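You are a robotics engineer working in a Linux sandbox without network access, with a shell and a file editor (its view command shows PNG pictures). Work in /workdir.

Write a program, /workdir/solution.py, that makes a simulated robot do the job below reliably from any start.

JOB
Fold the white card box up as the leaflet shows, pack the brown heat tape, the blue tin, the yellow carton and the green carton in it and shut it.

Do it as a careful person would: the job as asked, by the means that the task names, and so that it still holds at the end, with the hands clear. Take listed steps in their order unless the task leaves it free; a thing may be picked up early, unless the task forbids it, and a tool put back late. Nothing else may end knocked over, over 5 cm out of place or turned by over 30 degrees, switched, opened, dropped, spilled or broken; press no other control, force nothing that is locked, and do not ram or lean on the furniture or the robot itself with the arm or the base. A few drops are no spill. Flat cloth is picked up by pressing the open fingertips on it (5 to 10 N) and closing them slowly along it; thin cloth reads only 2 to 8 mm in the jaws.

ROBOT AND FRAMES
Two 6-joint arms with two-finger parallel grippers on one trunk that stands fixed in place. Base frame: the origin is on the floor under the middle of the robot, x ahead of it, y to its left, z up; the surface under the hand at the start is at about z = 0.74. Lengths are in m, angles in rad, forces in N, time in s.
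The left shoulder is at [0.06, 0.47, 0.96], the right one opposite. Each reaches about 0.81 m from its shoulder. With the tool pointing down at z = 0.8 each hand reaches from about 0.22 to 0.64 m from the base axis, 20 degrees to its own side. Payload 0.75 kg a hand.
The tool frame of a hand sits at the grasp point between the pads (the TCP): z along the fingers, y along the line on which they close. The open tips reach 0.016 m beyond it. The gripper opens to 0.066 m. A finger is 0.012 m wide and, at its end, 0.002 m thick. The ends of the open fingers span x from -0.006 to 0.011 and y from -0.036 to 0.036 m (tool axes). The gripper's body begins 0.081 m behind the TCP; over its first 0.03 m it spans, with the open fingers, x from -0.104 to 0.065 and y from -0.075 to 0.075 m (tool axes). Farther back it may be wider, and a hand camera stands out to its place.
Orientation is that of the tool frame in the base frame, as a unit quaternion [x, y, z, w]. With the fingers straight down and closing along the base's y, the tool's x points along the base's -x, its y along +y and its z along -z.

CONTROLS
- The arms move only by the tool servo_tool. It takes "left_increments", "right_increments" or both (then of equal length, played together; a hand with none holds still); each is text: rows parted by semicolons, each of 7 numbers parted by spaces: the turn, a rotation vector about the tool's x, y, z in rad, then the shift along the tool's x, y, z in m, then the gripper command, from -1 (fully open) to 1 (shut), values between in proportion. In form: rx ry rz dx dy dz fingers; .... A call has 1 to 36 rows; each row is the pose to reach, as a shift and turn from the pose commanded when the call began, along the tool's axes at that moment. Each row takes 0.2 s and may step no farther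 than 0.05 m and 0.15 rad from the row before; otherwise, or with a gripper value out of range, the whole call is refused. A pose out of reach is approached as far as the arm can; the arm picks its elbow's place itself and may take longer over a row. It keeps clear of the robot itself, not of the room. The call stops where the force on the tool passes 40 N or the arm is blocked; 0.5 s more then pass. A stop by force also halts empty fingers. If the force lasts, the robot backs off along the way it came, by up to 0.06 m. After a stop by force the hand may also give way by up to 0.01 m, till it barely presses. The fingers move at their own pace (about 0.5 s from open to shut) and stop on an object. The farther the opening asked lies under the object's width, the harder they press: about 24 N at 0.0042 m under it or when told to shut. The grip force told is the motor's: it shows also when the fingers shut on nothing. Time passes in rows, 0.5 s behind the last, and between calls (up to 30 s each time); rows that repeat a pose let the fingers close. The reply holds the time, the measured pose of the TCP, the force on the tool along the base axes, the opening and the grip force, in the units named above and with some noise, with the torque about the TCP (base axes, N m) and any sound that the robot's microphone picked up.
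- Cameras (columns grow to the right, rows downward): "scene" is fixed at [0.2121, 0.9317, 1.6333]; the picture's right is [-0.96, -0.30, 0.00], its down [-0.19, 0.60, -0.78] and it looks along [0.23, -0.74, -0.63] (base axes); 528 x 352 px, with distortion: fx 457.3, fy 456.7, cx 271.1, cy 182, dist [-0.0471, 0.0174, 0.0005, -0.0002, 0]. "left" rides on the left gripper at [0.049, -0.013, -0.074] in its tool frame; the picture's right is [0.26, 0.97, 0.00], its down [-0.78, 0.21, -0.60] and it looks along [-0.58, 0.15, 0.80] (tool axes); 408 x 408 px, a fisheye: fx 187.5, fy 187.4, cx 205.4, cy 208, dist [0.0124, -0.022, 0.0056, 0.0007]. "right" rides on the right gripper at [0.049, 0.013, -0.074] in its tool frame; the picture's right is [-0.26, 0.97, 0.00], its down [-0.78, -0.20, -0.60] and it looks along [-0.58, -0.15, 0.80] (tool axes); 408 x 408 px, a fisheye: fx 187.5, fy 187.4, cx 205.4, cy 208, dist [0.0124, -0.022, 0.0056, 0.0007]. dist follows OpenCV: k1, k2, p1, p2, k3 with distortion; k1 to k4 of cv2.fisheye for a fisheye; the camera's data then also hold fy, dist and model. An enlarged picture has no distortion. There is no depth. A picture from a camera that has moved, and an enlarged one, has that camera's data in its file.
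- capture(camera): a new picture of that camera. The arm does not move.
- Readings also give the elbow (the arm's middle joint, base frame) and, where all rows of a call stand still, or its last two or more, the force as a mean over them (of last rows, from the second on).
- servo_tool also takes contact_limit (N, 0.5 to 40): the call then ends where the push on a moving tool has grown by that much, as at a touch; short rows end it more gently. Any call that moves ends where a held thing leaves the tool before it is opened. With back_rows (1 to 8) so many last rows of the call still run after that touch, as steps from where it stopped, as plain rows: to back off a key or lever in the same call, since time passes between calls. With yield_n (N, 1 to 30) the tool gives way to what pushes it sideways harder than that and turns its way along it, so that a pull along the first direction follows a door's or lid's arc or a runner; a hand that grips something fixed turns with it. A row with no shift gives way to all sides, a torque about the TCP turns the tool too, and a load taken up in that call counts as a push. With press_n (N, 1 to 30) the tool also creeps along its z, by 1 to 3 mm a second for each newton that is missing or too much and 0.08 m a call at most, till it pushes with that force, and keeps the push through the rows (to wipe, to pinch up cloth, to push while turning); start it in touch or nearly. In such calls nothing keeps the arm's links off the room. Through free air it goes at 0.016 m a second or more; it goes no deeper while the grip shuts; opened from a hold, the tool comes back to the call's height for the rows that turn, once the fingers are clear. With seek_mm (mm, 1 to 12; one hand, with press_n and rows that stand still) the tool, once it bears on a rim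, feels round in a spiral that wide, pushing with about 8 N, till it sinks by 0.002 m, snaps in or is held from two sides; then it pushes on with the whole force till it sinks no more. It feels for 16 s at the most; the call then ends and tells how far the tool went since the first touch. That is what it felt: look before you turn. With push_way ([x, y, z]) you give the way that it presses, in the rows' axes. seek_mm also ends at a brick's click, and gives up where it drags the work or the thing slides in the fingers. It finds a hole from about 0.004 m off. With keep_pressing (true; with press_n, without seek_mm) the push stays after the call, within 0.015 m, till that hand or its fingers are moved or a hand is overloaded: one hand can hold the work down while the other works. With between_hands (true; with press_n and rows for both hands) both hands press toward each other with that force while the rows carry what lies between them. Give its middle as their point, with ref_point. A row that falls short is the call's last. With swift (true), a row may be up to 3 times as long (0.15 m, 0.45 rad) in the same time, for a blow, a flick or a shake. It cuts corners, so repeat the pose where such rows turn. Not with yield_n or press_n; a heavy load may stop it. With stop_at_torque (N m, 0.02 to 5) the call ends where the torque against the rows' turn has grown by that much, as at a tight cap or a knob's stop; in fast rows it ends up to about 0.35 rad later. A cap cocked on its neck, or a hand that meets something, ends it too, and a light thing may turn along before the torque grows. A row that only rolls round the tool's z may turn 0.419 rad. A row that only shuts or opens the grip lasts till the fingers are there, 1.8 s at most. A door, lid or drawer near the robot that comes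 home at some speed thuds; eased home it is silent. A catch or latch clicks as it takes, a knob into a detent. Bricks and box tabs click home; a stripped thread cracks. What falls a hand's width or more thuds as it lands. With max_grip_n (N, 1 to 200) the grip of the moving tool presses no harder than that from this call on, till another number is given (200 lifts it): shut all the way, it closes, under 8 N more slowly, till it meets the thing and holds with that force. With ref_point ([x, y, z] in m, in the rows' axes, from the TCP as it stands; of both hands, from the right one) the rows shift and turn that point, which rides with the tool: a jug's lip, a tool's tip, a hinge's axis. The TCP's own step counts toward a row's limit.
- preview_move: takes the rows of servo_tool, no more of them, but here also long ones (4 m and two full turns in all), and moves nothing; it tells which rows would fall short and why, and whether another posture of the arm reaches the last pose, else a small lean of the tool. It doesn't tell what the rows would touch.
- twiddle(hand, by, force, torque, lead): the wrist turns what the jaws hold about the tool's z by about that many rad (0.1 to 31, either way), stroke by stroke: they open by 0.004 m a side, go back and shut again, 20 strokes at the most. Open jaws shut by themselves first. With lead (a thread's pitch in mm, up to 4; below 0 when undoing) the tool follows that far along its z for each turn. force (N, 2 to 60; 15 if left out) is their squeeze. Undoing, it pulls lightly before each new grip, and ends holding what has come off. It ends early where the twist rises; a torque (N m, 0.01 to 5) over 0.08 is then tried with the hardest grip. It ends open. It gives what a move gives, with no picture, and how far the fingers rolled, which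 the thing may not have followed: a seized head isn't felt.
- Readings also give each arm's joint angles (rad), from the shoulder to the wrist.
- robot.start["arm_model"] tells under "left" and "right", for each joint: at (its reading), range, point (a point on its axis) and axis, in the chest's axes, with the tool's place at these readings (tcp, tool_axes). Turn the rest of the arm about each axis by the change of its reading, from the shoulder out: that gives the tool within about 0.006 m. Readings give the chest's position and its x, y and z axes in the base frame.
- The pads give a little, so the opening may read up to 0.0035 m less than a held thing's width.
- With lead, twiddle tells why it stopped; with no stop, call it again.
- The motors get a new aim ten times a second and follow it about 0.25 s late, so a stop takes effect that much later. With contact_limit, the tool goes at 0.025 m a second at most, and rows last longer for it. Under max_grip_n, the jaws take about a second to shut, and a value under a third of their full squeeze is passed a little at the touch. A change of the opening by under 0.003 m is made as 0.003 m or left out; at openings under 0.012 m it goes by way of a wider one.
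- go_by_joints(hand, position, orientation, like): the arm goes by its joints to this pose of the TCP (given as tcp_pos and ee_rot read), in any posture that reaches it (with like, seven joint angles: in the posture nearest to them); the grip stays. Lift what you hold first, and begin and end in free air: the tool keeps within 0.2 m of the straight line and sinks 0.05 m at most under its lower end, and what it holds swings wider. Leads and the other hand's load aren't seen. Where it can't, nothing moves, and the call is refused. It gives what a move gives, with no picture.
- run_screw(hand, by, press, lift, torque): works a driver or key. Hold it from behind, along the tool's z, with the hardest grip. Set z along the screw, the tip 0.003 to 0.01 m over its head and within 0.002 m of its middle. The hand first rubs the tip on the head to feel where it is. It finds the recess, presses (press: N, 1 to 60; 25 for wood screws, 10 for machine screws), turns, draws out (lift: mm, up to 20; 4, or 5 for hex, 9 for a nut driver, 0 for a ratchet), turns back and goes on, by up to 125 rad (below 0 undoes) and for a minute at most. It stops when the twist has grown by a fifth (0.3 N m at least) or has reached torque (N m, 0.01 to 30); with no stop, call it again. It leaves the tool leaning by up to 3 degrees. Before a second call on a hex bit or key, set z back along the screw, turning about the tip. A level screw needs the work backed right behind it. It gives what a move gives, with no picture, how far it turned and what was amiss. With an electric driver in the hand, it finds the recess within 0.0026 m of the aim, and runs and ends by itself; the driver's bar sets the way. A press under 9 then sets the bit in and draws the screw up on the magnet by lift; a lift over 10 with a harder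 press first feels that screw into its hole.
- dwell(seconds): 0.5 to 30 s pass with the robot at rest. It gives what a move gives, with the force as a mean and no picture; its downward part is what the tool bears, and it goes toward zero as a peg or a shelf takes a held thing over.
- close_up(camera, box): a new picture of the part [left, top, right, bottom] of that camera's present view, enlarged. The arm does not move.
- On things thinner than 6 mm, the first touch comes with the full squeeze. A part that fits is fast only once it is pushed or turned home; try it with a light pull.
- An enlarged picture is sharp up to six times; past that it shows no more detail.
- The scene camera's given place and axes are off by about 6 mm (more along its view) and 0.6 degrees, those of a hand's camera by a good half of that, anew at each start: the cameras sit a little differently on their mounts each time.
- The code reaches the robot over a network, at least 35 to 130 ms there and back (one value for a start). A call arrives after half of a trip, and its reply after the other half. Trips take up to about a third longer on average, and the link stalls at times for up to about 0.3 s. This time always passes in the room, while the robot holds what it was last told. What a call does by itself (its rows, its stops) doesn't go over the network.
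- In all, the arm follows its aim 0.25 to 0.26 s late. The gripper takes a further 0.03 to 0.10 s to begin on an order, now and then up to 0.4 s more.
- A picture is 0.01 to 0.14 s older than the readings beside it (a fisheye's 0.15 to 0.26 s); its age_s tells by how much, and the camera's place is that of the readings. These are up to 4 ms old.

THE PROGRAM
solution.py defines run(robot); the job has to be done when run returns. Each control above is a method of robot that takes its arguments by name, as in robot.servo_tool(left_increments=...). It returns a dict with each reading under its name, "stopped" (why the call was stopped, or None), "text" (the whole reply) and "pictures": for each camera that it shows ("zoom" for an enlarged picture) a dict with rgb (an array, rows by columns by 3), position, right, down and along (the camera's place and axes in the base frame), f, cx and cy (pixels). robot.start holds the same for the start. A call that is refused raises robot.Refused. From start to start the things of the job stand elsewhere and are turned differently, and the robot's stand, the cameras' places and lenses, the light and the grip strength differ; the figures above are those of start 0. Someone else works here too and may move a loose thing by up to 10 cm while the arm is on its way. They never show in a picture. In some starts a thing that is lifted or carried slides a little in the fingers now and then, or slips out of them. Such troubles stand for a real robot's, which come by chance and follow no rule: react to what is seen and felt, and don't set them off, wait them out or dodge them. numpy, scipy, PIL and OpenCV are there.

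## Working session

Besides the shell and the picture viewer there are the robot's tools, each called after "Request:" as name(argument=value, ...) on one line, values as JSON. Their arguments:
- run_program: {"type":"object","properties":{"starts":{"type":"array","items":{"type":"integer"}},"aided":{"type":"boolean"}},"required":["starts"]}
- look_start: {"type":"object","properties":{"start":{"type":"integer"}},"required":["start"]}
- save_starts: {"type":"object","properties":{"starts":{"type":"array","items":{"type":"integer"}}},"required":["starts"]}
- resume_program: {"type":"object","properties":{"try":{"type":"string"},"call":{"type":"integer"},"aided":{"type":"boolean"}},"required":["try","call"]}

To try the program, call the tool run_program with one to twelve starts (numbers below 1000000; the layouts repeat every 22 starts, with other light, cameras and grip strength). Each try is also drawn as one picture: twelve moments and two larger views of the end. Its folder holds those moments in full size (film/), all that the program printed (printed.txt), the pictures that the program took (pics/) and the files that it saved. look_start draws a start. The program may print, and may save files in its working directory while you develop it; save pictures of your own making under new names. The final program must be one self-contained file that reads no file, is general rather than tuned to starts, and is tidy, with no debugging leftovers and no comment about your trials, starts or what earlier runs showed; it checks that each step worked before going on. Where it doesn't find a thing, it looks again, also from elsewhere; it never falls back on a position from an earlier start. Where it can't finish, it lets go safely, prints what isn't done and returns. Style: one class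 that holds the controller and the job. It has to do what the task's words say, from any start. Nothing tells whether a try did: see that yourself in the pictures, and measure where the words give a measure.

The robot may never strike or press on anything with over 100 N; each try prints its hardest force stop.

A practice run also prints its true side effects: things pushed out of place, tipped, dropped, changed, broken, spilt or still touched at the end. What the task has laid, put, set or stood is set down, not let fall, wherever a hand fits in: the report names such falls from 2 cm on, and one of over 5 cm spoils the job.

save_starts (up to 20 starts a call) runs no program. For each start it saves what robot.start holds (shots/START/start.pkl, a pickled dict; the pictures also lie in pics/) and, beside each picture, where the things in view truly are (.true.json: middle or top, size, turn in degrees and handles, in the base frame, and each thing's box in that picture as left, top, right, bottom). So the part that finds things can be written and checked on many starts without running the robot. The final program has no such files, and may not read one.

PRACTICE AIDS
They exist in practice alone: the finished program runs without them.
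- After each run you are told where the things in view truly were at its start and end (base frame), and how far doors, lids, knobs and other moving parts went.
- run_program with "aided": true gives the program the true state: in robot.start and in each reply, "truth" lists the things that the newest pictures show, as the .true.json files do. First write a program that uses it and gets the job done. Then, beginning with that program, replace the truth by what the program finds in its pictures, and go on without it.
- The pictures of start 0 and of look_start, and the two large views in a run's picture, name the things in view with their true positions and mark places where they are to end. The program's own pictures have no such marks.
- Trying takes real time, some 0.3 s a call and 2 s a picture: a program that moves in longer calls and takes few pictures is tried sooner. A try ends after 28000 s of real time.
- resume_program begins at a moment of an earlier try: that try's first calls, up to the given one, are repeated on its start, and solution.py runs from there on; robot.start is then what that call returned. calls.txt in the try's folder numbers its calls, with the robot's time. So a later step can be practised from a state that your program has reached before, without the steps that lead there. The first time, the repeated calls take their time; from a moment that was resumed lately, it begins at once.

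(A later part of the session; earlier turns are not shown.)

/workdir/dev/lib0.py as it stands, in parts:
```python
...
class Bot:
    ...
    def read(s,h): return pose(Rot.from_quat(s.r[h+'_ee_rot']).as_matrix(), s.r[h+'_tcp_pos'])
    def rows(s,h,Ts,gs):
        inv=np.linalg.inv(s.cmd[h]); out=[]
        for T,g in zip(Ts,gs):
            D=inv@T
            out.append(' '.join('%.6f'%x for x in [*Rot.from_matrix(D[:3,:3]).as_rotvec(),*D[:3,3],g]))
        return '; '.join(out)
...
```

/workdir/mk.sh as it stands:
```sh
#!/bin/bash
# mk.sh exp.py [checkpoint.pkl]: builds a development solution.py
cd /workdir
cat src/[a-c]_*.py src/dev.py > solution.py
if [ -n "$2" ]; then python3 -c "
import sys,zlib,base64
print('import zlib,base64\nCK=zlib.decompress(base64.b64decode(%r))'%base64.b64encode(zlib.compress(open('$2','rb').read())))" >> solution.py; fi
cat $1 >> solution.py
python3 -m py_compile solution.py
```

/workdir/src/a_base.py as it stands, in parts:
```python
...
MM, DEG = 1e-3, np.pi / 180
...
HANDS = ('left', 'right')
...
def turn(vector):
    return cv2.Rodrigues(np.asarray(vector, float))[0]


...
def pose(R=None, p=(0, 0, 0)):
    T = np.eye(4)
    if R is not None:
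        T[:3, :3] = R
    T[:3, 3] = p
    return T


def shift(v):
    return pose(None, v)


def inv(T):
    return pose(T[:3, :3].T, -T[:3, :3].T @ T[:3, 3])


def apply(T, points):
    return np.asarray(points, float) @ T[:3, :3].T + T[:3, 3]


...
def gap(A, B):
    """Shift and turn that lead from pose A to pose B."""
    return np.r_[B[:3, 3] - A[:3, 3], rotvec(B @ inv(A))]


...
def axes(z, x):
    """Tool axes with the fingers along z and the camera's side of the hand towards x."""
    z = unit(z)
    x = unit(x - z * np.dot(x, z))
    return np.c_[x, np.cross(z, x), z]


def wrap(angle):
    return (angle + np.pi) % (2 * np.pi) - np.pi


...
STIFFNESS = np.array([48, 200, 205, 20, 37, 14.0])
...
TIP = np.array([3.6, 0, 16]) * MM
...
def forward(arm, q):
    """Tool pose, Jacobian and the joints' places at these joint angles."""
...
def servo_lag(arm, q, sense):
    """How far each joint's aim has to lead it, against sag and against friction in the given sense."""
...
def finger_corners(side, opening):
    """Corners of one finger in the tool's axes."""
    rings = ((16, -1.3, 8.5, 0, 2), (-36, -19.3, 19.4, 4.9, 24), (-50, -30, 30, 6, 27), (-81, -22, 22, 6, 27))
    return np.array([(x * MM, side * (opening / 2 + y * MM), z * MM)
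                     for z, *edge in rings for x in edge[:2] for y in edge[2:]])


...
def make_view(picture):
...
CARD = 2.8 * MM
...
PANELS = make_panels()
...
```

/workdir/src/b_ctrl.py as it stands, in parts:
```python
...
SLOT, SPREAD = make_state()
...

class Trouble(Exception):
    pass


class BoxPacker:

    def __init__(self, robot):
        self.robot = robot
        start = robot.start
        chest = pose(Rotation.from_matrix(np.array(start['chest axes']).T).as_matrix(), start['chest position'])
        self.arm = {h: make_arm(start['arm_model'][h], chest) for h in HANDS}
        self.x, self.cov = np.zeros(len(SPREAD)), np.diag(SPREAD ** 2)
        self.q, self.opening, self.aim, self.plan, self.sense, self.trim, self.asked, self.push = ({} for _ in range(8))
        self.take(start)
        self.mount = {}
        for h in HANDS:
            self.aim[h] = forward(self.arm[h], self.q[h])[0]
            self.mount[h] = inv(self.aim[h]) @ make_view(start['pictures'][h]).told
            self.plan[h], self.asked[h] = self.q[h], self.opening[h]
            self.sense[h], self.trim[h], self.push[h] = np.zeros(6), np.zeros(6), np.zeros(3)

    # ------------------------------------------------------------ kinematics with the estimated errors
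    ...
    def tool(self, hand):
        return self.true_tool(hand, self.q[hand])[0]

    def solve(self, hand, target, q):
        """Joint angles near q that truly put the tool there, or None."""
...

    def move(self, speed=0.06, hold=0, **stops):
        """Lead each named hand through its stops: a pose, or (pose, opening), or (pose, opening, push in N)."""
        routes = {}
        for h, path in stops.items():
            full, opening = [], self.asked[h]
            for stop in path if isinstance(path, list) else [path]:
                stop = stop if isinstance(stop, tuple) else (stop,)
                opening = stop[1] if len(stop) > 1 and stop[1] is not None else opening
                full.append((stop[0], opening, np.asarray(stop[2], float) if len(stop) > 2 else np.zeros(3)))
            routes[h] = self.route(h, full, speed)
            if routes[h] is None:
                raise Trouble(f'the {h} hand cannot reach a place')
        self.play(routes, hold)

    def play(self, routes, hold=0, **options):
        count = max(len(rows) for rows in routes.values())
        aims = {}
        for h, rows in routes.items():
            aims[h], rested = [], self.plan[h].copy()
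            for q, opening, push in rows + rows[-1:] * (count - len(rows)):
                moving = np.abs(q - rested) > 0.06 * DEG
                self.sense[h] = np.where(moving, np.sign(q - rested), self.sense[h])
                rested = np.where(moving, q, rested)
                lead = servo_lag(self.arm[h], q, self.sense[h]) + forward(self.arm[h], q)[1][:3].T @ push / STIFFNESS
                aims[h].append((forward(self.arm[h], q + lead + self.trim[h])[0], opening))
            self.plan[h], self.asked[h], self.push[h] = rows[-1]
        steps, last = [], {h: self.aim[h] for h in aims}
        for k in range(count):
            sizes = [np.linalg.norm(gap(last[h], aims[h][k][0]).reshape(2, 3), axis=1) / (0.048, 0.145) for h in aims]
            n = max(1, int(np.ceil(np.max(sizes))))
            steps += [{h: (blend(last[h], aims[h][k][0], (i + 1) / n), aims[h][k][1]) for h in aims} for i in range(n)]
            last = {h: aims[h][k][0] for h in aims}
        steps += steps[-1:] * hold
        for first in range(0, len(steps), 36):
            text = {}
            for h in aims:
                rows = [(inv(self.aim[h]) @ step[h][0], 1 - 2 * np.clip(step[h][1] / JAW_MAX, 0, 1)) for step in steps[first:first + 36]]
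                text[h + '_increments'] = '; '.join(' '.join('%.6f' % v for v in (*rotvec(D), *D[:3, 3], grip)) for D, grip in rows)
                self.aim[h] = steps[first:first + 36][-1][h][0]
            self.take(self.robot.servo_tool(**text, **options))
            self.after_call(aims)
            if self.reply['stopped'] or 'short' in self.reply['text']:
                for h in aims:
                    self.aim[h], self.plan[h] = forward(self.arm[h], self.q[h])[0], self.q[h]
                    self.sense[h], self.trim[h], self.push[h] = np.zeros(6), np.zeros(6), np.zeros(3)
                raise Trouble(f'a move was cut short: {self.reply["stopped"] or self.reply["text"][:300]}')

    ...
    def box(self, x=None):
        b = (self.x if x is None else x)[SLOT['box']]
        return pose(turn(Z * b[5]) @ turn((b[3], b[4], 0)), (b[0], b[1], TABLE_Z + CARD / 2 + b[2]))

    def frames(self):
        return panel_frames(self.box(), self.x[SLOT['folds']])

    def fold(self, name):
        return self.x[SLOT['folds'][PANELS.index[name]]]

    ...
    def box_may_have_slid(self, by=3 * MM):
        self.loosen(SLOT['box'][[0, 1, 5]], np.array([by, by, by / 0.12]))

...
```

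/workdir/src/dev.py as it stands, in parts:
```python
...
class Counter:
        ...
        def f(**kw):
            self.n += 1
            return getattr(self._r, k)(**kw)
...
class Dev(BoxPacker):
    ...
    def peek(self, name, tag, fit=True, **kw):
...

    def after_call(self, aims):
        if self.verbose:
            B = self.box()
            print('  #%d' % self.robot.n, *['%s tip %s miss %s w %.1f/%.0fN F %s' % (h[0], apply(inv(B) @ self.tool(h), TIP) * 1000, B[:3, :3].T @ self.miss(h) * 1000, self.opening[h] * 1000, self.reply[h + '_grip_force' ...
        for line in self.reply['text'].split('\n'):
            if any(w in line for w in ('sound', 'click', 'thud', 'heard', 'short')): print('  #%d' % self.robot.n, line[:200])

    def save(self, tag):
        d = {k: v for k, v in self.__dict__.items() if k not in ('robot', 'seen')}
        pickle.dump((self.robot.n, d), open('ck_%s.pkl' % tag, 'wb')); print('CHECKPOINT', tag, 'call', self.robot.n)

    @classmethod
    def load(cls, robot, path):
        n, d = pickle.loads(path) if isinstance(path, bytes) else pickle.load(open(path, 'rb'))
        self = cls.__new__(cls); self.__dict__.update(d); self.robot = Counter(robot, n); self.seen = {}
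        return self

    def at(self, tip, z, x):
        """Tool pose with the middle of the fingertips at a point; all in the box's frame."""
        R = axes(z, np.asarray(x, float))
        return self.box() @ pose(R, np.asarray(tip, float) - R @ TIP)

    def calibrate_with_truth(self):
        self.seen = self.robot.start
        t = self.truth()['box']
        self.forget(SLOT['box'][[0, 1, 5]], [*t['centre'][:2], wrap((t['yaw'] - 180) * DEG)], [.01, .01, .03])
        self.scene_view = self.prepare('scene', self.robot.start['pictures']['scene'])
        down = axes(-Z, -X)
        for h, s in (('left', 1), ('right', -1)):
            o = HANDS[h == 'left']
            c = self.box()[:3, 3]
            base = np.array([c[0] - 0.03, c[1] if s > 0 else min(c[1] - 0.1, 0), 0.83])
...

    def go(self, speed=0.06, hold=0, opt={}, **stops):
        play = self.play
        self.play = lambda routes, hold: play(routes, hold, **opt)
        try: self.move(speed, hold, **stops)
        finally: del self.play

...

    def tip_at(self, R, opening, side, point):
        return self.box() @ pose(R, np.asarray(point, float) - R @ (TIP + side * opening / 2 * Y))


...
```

```bash
cd /workdir && python3 - <<'E'
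s=open('src/b_ctrl.py').read()
old=s[s.index("            aims[h], rested = [], self.plan[h].copy()"):s.index("            self.plan[h], self.asked[h], self.push[h] = rows[-1]")]
new='''            aims[h] = []
            for q, opening, push in rows + rows[-1:] * (count - len(rows)):
                bend = forward(self.arm[h], q)[1][:3].T @ push / STIFFNESS
                travel = q + bend / 4 - self.rested[h]
                moving = np.abs(travel) > 0.06 * DEG
                self.sense[h] = np.where(moving, np.sign(travel), self.sense[h])
                self.rested[h] = self.rested[h] + moving * travel
                lead = servo_lag(self.arm[h], q, self.sense[h]) + bend + self.trim[h]
                aims[h].append((forward(self.arm[h], q + lead)[0], opening))
'''
s=s.replace(old,new)
s=s.replace('''                for h in aims:
                    self.aim[h], self.plan[h] = forward(self.arm[h], self.q[h])[0], self.q[h]
                    self.sense[h], self.trim[h], self.push[h] = np.zeros(6), np.zeros(6), np.zeros(3)
                raise Trouble(f'a move was cut short: {self.reply["stopped"] or self.reply["text"][:300]}')
''','''                for h in aims:
                    self.start_from_rest(h)
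                raise Stopped(self.reply['stopped'] or 'a move fell short')

    def start_from_rest(self, hand):
        self.aim[hand] = forward(self.arm[hand], self.q[hand])[0]
        self.plan[hand], self.rested[hand], self.asked[hand] = self.q[hand], self.q[hand], self.opening[hand]
        self.sense[hand], self.trim[hand], self.push[hand] = np.zeros(6), np.zeros(6), np.zeros(3)
''')
s=s.replace('''class Trouble(Exception):
    pass
''','''class Trouble(Exception):
    pass


class Stopped(Trouble):
    pass
''')
s=s.replace('''self.q, self.opening, self.aim, self.plan, self.sense, self.trim, self.asked, self.push = ({} for _ in range(8))''','''self.q, self.opening, self.aim, self.plan, self.asked = {}, {}, {}, {}, {}
        self.sense, self.rested, self.trim, self.push = {}, {}, {}, {}''')
s=s.replace('''            self.aim[h] = forward(self.arm[h], self.q[h])[0]
            self.mount[h] = inv(self.aim[h]) @ make_view(start['pictures'][h]).told
            self.plan[h], self.asked[h] = self.q[h], self.opening[h]
            self.sense[h], self.trim[h], self.push[h] = np.zeros(6), np.zeros(6), np.zeros(3)
''','''            self.start_from_rest(h)
            self.mount[h] = inv(self.aim[h]) @ make_view(start['pictures'][h]).told
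''')
s=s.replace("def move(self, speed=0.06, hold=0, **stops):","def move(self, speed=0.06, hold=0, grip=200, **stops):")
s=s.replace("        self.play(routes, hold)\n\n    def play","        self.play(routes, hold, max_grip_n=grip)\n\n    def play")
s=s.replace('''    def after_call(self, aims):
        pass
''','''    def after_call(self, aims):
        pass

    def joints_for(self, hand, target):
        """The joint angles for a pose with the elbow up and the wrist bent the usual way, or None."""
        wrist = apply(target, -0.2 * Z) - self.arm[hand].point[1]
        waist = self.arm[hand].at[0] + np.sign(self.arm[hand].axis[0, 2]) * wrap(
            np.arctan2(wrist[1], wrist[0]) - np.arctan2(*(self.arm[hand].point[4] - self.arm[hand].point[1])[1::-1]))
        found = []
        for swing, roll in ((0, 0), (0, 2), (0, -2), (1.3, 0), (-1.3, 0), (1.3, -2), (-1.3, 2), (2.3, -2), (-2.3, 2)):
            q = self.solve(hand, target, np.array([waist, 0.5, 1.4, swing, 1.0, roll]))
            if q is not None and q[4] > 0:
                return q
        return None

    def travel(self, speed=0.2, hold=0, **stops):
        """Swing each named hand through free air by its joints; stops as for move."""
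        routes = {}
        for h, path in stops.items():
            q, opening, routes[h] = self.plan[h], self.asked[h], []
            for stop in path if isinstance(path, list) else [path]:
                target, width = stop if isinstance(stop, tuple) else (stop, opening)
                end = self.joints_for(h, target)
                if end is None:
                    raise Trouble(f'the {h} hand cannot reach a place')
                shifted = np.linalg.norm(gap(forward(self.arm[h], q)[0], target)[:3])
                n = int(np.ceil(max(shifted / (0.2 * speed), np.abs(end - q).max() / 0.12, 1e-3)))
                routes[h] += [(q + t * (end - q), opening + t * (width - opening), np.zeros(3)) for t in np.arange(1, n + 1) / n]
                q, opening = end, width
        self.play(routes, hold, max_grip_n=200)
''')
s=s.replace("        found = []\n","")
open('src/b_ctrl.py','w').write(s)
d=open('src/dev.py').read()
a=d.index("    def go(self"); b=d.index("    def tip_at")
d=d[:a]+d[b:]
open('src/dev.py','w').write(d)
E
cat > dev/off.py <<'E'
# offline helper: a packer on a saved start, without a robot
import sys, pickle, numpy as np
sys.path.insert(0, '/workdir')
src = ''.join(open('/workdir/src/' + f).read() for f in sorted(__import__('os').listdir('/workdir/src')) if f.endswith('.py'))
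exec(compile(src, 'src', 'exec'))
def offline(start=7, box=(0.39, 0.06, 0)):
    r = SimpleNamespace(start=pickle.load(open('/workdir/shots/%d/start.pkl' % start, 'rb')), Refused=Exception)
    j = Dev(Counter(r)); j.x[SLOT['box'][[0, 1, 5]]] = box[0], box[1], box[2] * DEG
    return j
E
cat > tmp/t.py <<'E'
exec(open('/workdir/dev/off.py').read())
j=offline()
for h in HANDS: print(h, j.arm[h].limits/DEG, j.arm[h].at/DEG, j.arm[h].axis, j.arm[h].point*1000)
import time
t=time.time()
for h,x in (('left',Y),('left',X),('left',-X),('left',-Y),('right',-Y),('right',X),('right',-X)):
    q=j.joints_for(h,pose(axes(-Z,x),(0.35,0.02,0.77))); print(h,x,None if q is None else q/DEG)
print(time.time()-t)
E
python3 tmp/t.py
```

```text
left [[-175.0  175.0]
 [-104.0   70.0]
 [   2.0  178.0]
 [-175.0  175.0]
 [-105.0  126.0]
 [-175.0  175.0]] [50.5  9.5 76.2  0.0 95.6 50.3] [[ 0.0  0.0 -1.0]
 [ 0.8  0.6  0.0]
 [ 0.8  0.6  0.0]
 [-0.6  0.8 -0.1]
 [ 0.8  0.6 -0.0]
 [ 0.0 -0.0  1.0]] [[  60.1  470.2  911.9]
 [  60.1  470.2  959.9]
 [ 129.0  386.6 1246.0]
 [ 255.7  232.7 1261.1]
 [ 319.1  155.7 1268.7]
 [ 317.6  157.4 1163.9]]
right [[-175.0  175.0]
 [-104.0   70.0]
 [   2.0  178.0]
 [-175.0  175.0]
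 [-105.0  126.0]
 [-175.0  175.0]] [52.0 16.7 70.9  0.1 93.6 51.7] [[ 0.0  0.0  1.0]
 [-0.8  0.6  0.0]
 [-0.8  0.6  0.0]
 [ 0.6  0.8  0.0]
 [-0.8  0.6  0.0]
 [-0.0 -0.0 -1.0]] [[  59.7 -469.8  911.8]
 [  59.7 -469.8  959.9]
 [ 148.1 -357.1 1230.1]
 [ 271.2 -199.7 1238.5]
 [ 332.9 -121.0 1242.6]
 [ 331.4 -122.7 1137.9]]
left [0.0 1.0 0.0] [ 57.2  50.1  67.0  -0.0  62.9 -32.8]
left [1.0 0.0 0.0] [  57.2   50.1   67.0   -0.0   62.8 -122.8]
left [-1.0 -0.0 -0.0] [57.2 50.1 67.0  0.0 62.9 57.1]
left [-0.0 -1.0 -0.0] [ 57.2  50.1  67.0   0.0  62.8 147.2]
right [-0.0 -1.0 -0.0] [ 59.4  58.1  51.1  -0.0  70.9 -30.7]
right [1.0 0.0 0.0] [  59.4   58.0   51.1   -0.0   70.8 -120.7]
right [-1.0 -0.0 -0.0] [59.4 58.0 51.1  0.0 70.9 59.3]
0.01647782325744629
```

```bash
cd /workdir && cat > src/c_job.py <<'E'

    # ------------------------------------------------------------ working at a crease

    def crease(self, name, along=0.0, towards=Y, lean=0.0):
        """A frame on a panel's crease: x leads out over the flat panel, z is the inner side of the panel it hangs on.

        The hand's camera is to be on the side of the box's direction `towards`, and the hand leans that way."""
        i = PANELS.index[name]
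        way = PANELS.way[i]
        frame = self.frames()[PANELS.parent[i]] @ pose(np.c_[way, np.cross(Z, way), Z], PANELS.pivot[i])
        facing = np.sign(frame[:3, 1] @ self.box()[:3, :3] @ towards)
        return SimpleNamespace(frame=frame @ shift(facing * along * Y), outer=facing, inner=-facing,
                               upright=axes((0, -facing * np.sin(lean * DEG), -np.cos(lean * DEG)), facing * Y))

    def footed(self, crease, roll, opening, finger, out, height):
        """Tool pose rolled over the crease, with one fingertip this far out from it and this high."""
        R = turn(-Y * roll * DEG) @ crease.upright
        place = out * X - R @ (TIP + finger * opening / 2 * Y)
        place[2] = height - (finger_corners(finger, opening)[:4] @ R[2]).min()
        return crease.frame @ pose(R, place)

    def lever_up(self, hand, name, width, **how):
        """One stroke: a finger pins the card inside the crease, the other grips the panel's rim and rolls it up."""
        crease, start = self.crease(name, **how), self.fold(name) / DEG
        inset, press, low, high = 9 * MM, -16 * Z, -2.5, 38

        def rim(roll, angle):
            corner = turn(-Y * angle * DEG) @ (width, 0, -CARD / 2) - (-inset, 0, CARD / 2)
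            across, _, up = turn(Y * roll * DEG) @ corner
            return across - 0.095 * max(up, 0), up

        def stroke(roll):
            angles = np.arange(roll, roll + 90)
            opening = rim(roll, angles[np.argmin([abs(rim(roll, a)[1] - rim(low, start)[1]) for a in angles])])[0]
            return self.footed(crease, roll, opening - MM, crease.inner, -inset, CARD / 2), opening - 8 * MM, press

        opening = rim(low, start)[0]
        outside = opening - inset
        self.move(speed=0.08, **{hand: [(self.footed(crease, -7, opening, crease.outer, outside + 5 * MM, h), opening)
                                        for h in (width * np.sin(start * DEG) + 6 * MM, 3 * MM)]})
        self.move(speed=0.02, hold=1, **{hand: [
            self.footed(crease, -7, opening, crease.outer, outside + 4 * MM, -CARD / 2),
            self.footed(crease, -6, opening, crease.outer, outside - MM, -CARD / 2),
            (self.footed(crease, low, opening, crease.inner, -inset - MM, CARD / 2), opening, press)]})
        self.play({hand: [(self.plan[hand], opening - 8 * MM, press)]}, hold=3, max_grip_n=12)
        print('   squeezed', self.opening[hand] * 1000, opening * 1000, self.reply[hand + '_grip_force'])
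        try:
            self.move(speed=0.07, grip=12, **{hand: [stroke(roll) for roll in np.linspace(0, high, 8)]})
            print('   top', self.opening[hand] * 1000, stroke(high)[1] * 1000 + 8, self.reply[hand + '_grip_force'], self.reply[hand + '_force'])
        except Stopped as e:
            print('   stopped', e)
        wide = width + inset + 8 * MM
        self.move(speed=0.1, hold=2, **{hand: [
            (self.footed(crease, high - 5, wide, crease.inner, -inset - 2 * MM, 4 * MM), wide),
            self.footed(crease, 0, wide, crease.inner, -inset - 2 * MM, 25 * MM)]})

    def press_over(self, hand, name, width, angle, **how):
        """Shut the fingers round a half-raised panel, one of them in its crease, and roll it over to this angle."""
        crease, start = self.crease(name, **how), self.fold(name)
        wide, snug, press = width * max(np.cos(start), 0) + 16 * MM, 7 * MM, -6 * Z

        def at(roll, opening, inset, height, push=0 * Z):
            return self.footed(crease, roll, opening, crease.inner, -inset, height), opening, push

        self.move(speed=0.06, **{hand: [at(-3, wide, 8 * MM, 20 * MM), at(-3, wide, 8 * MM, 3 * MM)]})
        self.move(speed=0.025, **{hand: [at(-3, wide - 12 * MM, 2 * MM, CARD / 2, press), at(0, snug, 2 * MM, CARD / 2, press)]})
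        print('   closed', self.opening[hand] * 1000, self.reply[hand + '_grip_force'], self.reply[hand + '_force'])
        self.move(speed=0.07, hold=2, **{hand: [at(roll, snug, 2 * MM, CARD / 2, press) for roll in np.linspace(5, angle - 83, 6)]})
        print('   over', self.opening[hand] * 1000, self.reply[hand + '_grip_force'], self.reply[hand + '_force'])
        self.peek(hand, 'over', fit=False)
        self.move(speed=0.08, hold=2, **{hand: [at(angle - 100, snug, 2 * MM, CARD / 2), at(5, 30 * MM, 15 * MM, 6 * MM),
                                                at(0, 40 * MM, 20 * MM, 45 * MM)]})
E
cat > exp/e8.py <<'E'
def job(j):
    j.rested = dict(j.plan)
    h = 'left'
    j.x[SLOT['left'][8]] += 0.6 * MM
    for name in ('side-', 'side+'):
        c = j.crease(name, lean=20)
        j.move(speed=.15, hold=2, left=[shift(Z * .02) @ j.tool(h), (j.footed(c, 0, .05, c.inner, -.01, .04), .05)])
        j.box_may_have_slid(); j.peek(h, name)
        for k in range(5):
            j.lever_up(h, name, 37 * MM, lean=20)
            j.box_may_have_slid(); j.peek(h, name)
            if j.fold(name) > 52 * DEG: break
        j.press_over(h, name, 37 * MM, 118, lean=20)
        j.box_may_have_slid(); j.peek(h, name)
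        j.save(name)
E
./mk.sh exp/e8.py runs/011_start7/ck_cal.pkl
```

```text
(no output)
```

Request:
resume_program(try="011_start7", call=15, aided=true)

```text
start 7: the program ran to its end; ended at 62 s after 13 calls; force stops 1, the hardest at 40 N; side effects: spares box is still touched; picture: runs/024_start7/film.png
truly, at the start (base frame, m): white card box middle [0.401, 0.051, 0.741], turned 175.0 degrees; brown heat tape middle [0.572, 0.182, 0.748], turned -19.0 degrees; white card box inside top [0.401, 0.05, 0.743], turned 175.0 degrees; blue tin middle [0.584, 0.081, 0.748], turned -91.0 degrees; yellow carton middle [0.565, -0.011, 0.748], turned -175.0 degrees; green carton middle [0.591, -0.101, 0.748], turned 74.0 degrees; white card box right lid wing middle [0.295, -0.119, 0.741], turned to 0.0 degrees (shut 90.0, open 0.0); white card box lid middle [0.386, -0.124, 0.741], turned to 0.0 degrees (shut 90.0, open 0.0); white card box lid flap middle [0.379, -0.205, 0.741], turned to 0.0 degrees (shut 90.0, open 0.0); white card box right back ear middle [0.293, -0.03, 0.741], turned to 0.0 degrees (shut 90.0, open 0.0); white card box back wall middle [0.393, -0.039, 0.741], turned to -0.0 degrees (shut 90.0, open 0.0); brass thumb nut middle [0.325, -0.313, 0.773], turned -90.0 degrees; white card box right front ear middle [0.309, 0.151, 0.741], turned to 0.0 degrees (shut 90.0, open 0.0); white card box left lid wing middle [0.476, -0.135, 0.741], turned to 0.0 degrees (shut 90.0, open 0.0); white card box wall top middle [0.411, 0.164, 0.741], turned to 0.0 degrees (shut 90.0, open 0.0); white card box front wall middle [0.409, 0.142, 0.741], turned to -0.0 degrees (shut 90.0, open 0.0)
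truly, at the end (base frame, m): white card box middle [0.404, 0.049, 0.741], turned 175.0 degrees; brown heat tape middle [0.572, 0.182, 0.748], turned -19.0 degrees; white card box inside top [0.403, 0.048, 0.743], turned 175.0 degrees; blue tin middle [0.584, 0.081, 0.748], turned -91.0 degrees; yellow carton middle [0.565, -0.011, 0.748], turned -175.0 degrees; green carton middle [0.591, -0.101, 0.748], turned 74.0 degrees; white card box right side middle [0.305, 0.059, 0.748], turned to 20.0 degrees (shut 90.0, open 0.0); white card box right front ear middle [0.313, 0.15, 0.748], turned to 0.0 degrees (shut 90.0, open 0.0); white card box right back ear middle [0.296, -0.031, 0.748], turned to 0.1 degrees (shut 90.0, open 0.0); white card box front wall middle [0.412, 0.14, 0.742], turned to 0.3 degrees (shut 90.0, open 0.0); white card box back wall middle [0.395, -0.041, 0.742], turned to 0.2 degrees (shut 90.0, open 0.0); white card box wall top middle [0.414, 0.162, 0.742], turned to -0.0 degrees (shut 90.0, open 0.0); white card box inner wall middle [0.416, 0.184, 0.742], turned to -0.0 degrees (shut 90.0, open 0.0); white card box right lid wing middle [0.296, -0.12, 0.742], turned to 0.0 degrees (shut 90.0, open 0.0); brass thumb nut middle [0.325, -0.313, 0.773], turned -90.0 degrees; white card box left side middle [0.504, 0.04, 0.742], turned to 0.0 degrees (shut 90.0, open 0.0)
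truly, parts that move: white card box right lid wing turns from 90 (shut) to 0 (open) degrees: 0 at the start, 0 to 0 on the way, 0 at the end; white card box lid turns from 90 (shut) to 0 (open) degrees: 0 at the start, 0 to 0 on the way, 0 at the end; white card box lid flap turns from 90 (shut) to 0 (open) degrees: 0 at the start, 0 to 0 on the way, 0 at the end; white card box right back ear turns from 90 (shut) to 0 (open) degrees: 0 at the start, 0 to 0.1 on the way, 0.1 at the end; white card box back wall turns from 90 (shut) to 0 (open) degrees: -0 at the start, -0 to 0.2 on the way, 0.2 at the end; white card box right front ear turns from 90 (shut) to 0 (open) degrees: 0 at the start, 0 to 0 on the way, 0 at the end; white card box left lid wing turns from 90 (shut) to 0 (open) degrees: 0 at the start, 0 to 0 on the way, 0 at the end; white card box wall top turns from 90 (shut) to 0 (open) degrees: 0 at the start, 0 to 0 on the way, -0 at the end
#17 side- box 399.2 51.1 -5.0 (T [401.0  51.0 741.0] -5 tilt 0) fit 0.98
   squeezed 46.0 46.07816082656138 10.0
   top 33.4 42.8175090980953 0.0 [-5.6, 2.2, 22.0]
#23 side- box 400.8 50.2 -5.3 (T [402.0  50.0 741.0] -5 tilt 0) fit 0.94 | side- 3/T3
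   squeezed 44.5 45.906752037333895 9.9
   top 40.5 42.379693103250986 9.5 [-4.9, 2.4, 24.8]
on.py", line 424, in move
    self.play(routes, hold, max_grip_n=grip)
    ~~~~~~~~~^^^^^^^^^^^^^^^^^^^^^^^^^^^^^^^
  File "solution.py", line 458, in play
    raise Stopped(self.reply['stopped'] or 'a move fell short')
<run_path>.Stopped: stopped in row 1 (left hand): the force on the tool passed its limit at 40 N (the readings are from after the stop); the commanded pose is now the measured one

CHECKPOINT end call 28
```

```bash
cd /workdir && python3 - <<'E'
s=open('src/c_job.py').read()
s=s.replace("max_grip_n=12)","max_grip_n=squeeze)").replace("grip=12,","grip=squeeze,")
s=s.replace("        inset, press, low, high = 9 * MM, -16 * Z, -2.5, 38\n","        inset, low, high = 9 * MM, -2.5, 38\n        squeeze, press = (16, -17 * Z) if start < 8 else (11, -13 * Z)\n")
s=s.replace('''        wide = width + inset + 8 * MM
''','''        wide = width + inset + 8 * MM
        self.ease(hand)
''')
s=s.replace('''    def lever_up(''','''    def ease(self, hand):
        """Take the push and the squeeze off a hand where it stands."""
        opening = self.opening[hand] + 2 * MM
        self.play({hand: [(self.plan[hand], opening, self.push[hand] * t) for t in (1, 0.6, 0.3, 0)]})

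    def lever_up(''')
open('src/c_job.py','w').write(s)
E
./mk.sh exp/e8.py runs/011_start7/ck_cal.pkl
```

```text
(no output)
```

Request:
resume_program(try="011_start7", call=15, aided=true)

```text
start 7: the program ran to its end; ended at 122 s after 43 calls; force stops 0; side effects: none; picture: runs/025_start7/film.png
truly, at the start (base frame, m): white card box middle [0.401, 0.051, 0.741], turned 175.0 degrees; brown heat tape middle [0.572, 0.182, 0.748], turned -19.0 degrees; white card box inside top [0.401, 0.05, 0.743], turned 175.0 degrees; blue tin middle [0.584, 0.081, 0.748], turned -91.0 degrees; yellow carton middle [0.565, -0.011, 0.748], turned -175.0 degrees; green carton middle [0.591, -0.101, 0.748], turned 74.0 degrees; white card box right lid wing middle [0.295, -0.119, 0.741], turned to 0.0 degrees (shut 90.0, open 0.0); white card box lid middle [0.386, -0.124, 0.741], turned to 0.0 degrees (shut 90.0, open 0.0); white card box lid flap middle [0.379, -0.205, 0.741], turned to 0.0 degrees (shut 90.0, open 0.0); white card box right back ear middle [0.293, -0.03, 0.741], turned to 0.0 degrees (shut 90.0, open 0.0); white card box back wall middle [0.393, -0.039, 0.741], turned to -0.0 degrees (shut 90.0, open 0.0); brass thumb nut middle [0.325, -0.313, 0.773], turned -90.0 degrees; white card box right front ear middle [0.309, 0.151, 0.741], turned to 0.0 degrees (shut 90.0, open 0.0); white card box left lid wing middle [0.476, -0.135, 0.741], turned to 0.0 degrees (shut 90.0, open 0.0); white card box wall top middle [0.411, 0.164, 0.741], turned to 0.0 degrees (shut 90.0, open 0.0); white card box front wall middle [0.409, 0.142, 0.741], turned to -0.0 degrees (shut 90.0, open 0.0)
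truly, at the end (base frame, m): white card box middle [0.448, 0.036, 0.742], turned 177.0 degrees; brown heat tape middle [0.572, 0.182, 0.748], turned -19.0 degrees; white card box inside top [0.448, 0.034, 0.743], turned 177.0 degrees; blue tin middle [0.592, 0.081, 0.748], turned -89.0 degrees; yellow carton middle [0.593, -0.02, 0.748], turned 177.0 degrees; green carton middle [0.591, -0.101, 0.748], turned 74.0 degrees; white card box right side middle [0.358, 0.041, 0.758], turned to 62.0 degrees (shut 90.0, open 0.0); white card box right front ear middle [0.363, 0.133, 0.758], turned to 0.1 degrees (shut 90.0, open 0.0); white card box right back ear middle [0.353, -0.048, 0.758], turned to 0.1 degrees (shut 90.0, open 0.0); white card box front wall middle [0.454, 0.127, 0.742], turned to 0.3 degrees (shut 90.0, open 0.0); white card box back wall middle [0.443, -0.054, 0.742], turned to 0.0 degrees (shut 90.0, open 0.0); white card box wall top middle [0.455, 0.149, 0.742], turned to -0.0 degrees (shut 90.0, open 0.0); white card box inner wall middle [0.456, 0.171, 0.742], turned to -0.0 degrees (shut 90.0, open 0.0); brass thumb nut middle [0.325, -0.313, 0.773], turned -90.0 degrees; white card box right lid wing middle [0.347, -0.137, 0.742], turned to 0.2 degrees (shut 90.0, open 0.0); white card box left side middle [0.549, 0.03, 0.742], turned to 0.6 degrees (shut 90.0, open 0.0)
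truly, parts that move: white card box right lid wing turns from 90 (shut) to 0 (open) degrees: 0 at the start, 0 to 0.2 on the way, 0.2 at the end; white card box lid turns from 90 (shut) to 0 (open) degrees: 0 at the start, -0.1 to 0 on the way, -0 at the end; white card box lid flap turns from 90 (shut) to 0 (open) degrees: 0 at the start, 0 to 0 on the way, 0 at the end; white card box right back ear turns from 90 (shut) to 0 (open) degrees: 0 at the start, 0 to 0.1 on the way, 0.1 at the end; white card box back wall turns from 90 (shut) to 0 (open) degrees: -0 at the start, -0.1 to 0.2 on the way, 0 at the end; white card box right front ear turns from 90 (shut) to 0 (open) degrees: 0 at the start, 0 to 0.1 on the way, 0.1 at the end; white card box left lid wing turns from 90 (shut) to 0 (open) degrees: 0 at the start, 0 to 0 on the way, 0 at the end; white card box wall top turns from 90 (shut) to 0 (open) degrees: 0 at the start, 0 to 0 on the way, -0 at the end
#17 side- box 399.2 51.1 -5.0 (T [401.0  51.0 741.0] -5 tilt 0) fit 0.97
   squeezed 45.400000000000006 46.07816905039655 16.0
   top 37.900000000000006 42.8175090980953 10.0 [-11.2, 6.6, 27.4]
#24 side- box 402.2 50.0 -4.7 (T [403.0  50.0 741.0] -5 tilt 0) fit 0.94 | side- 15/T15
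   squeezed 43.5 43.850550208719845 9.6
   top 37.0 38.98692206437523 8.2 [-9.0, 7.3, 22.4]
#31 side- box 409.3 47.5 -4.8 (T [410.0  48.0 742.0] -5 tilt 0) fit 0.94 | side- 28/T28
   squeezed 40.0 40.11058896150116 9.8
   top 30.900000000000002 33.49843270473498 7.6 [-9.3, 7.3, 21.5]
#38 side- box 421.3 43.8 -4.3 (T [422.0  44.0 741.0] -4 tilt 0) fit 0.89 | side- 35/T35
   squeezed 30.700000000000003 37.3317235896544 4.8
   top 21.3 29.626595869971055 0.0 [-5.0, 2.4, 18.4]
#45 side- box 430.3 40.9 -4.0 (T [431.0  41.0 741.0] -4 tilt 0) fit 0.83 | side- 48/T48
   squeezed 23.2 31.109012324056916 3.4
   top 10.6 20.032569833057295 0.0 [-5.4, 2.0, 16.9]
#52 side- box 441.8 36.2 -4.1 (T [442.0  36.0 741.0] -4 tilt 0) fit 0.84 | side- 59/T59
   closed 7.3 0.1 [-7.9, 9.3, 11.5]
   over 6.5 1.2 [-10.9, 8.6, 11.6]
#56 over box 441.8 36.2 -4.1 (T [438.0  37.0 741.0] -4 tilt 0) | side- 112/T112
#58 side- box 448.1 36.1 -3.3 (T [448.0  36.0 742.0] -3 tilt 0) fit 0.87 | side- 62/T62
CHECKPOINT side- call 58
.py", line 884, in job
    j.move(speed=.15, hold=2, left=[shift(Z * .02) @ j.tool(h), (j.footed(c, 0, .05, c.inner, -.01, .04), .05)])
    ~~~~~~^^^^^^^^^^^^^^^^^^^^^^^^^^^^^^^^^^^^^^^^^^^^^^^^^^^^^^^^^^^^^^^^^^^^^^^^^^^^^^^^^^^^^^^^^^^^^^^^^^^^^^
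  File "solution.py", line 423, in move
    raise Trouble(f'the {h} hand cannot reach a place')
<run_path>.Trouble: the left hand cannot reach a place

CHECKPOINT end call 58
```

```bash
cd /workdir && ls && wc -l src/*.py && cat mk.sh
```

```text
__pycache__
dev
exp
mk.sh
pics
runs
shots
solution.py
src
start0
tmp
  310 src/a_base.py
  354 src/b_ctrl.py
   79 src/c_job.py
  132 src/dev.py
  875 total
#!/bin/bash
# mk.sh exp.py [checkpoint.pkl]: builds a development solution.py
cd /workdir
cat src/[a-c]_*.py src/dev.py > solution.py
if [ -n "$2" ]; then python3 -c "
import sys,zlib,base64
print('import zlib,base64\nCK=zlib.decompress(base64.b64decode(%r))'%base64.b64encode(zlib.compress(open('$2','rb').read())))" >> solution.py; fi
cat $1 >> solution.py
python3 -m py_compile solution.py
```

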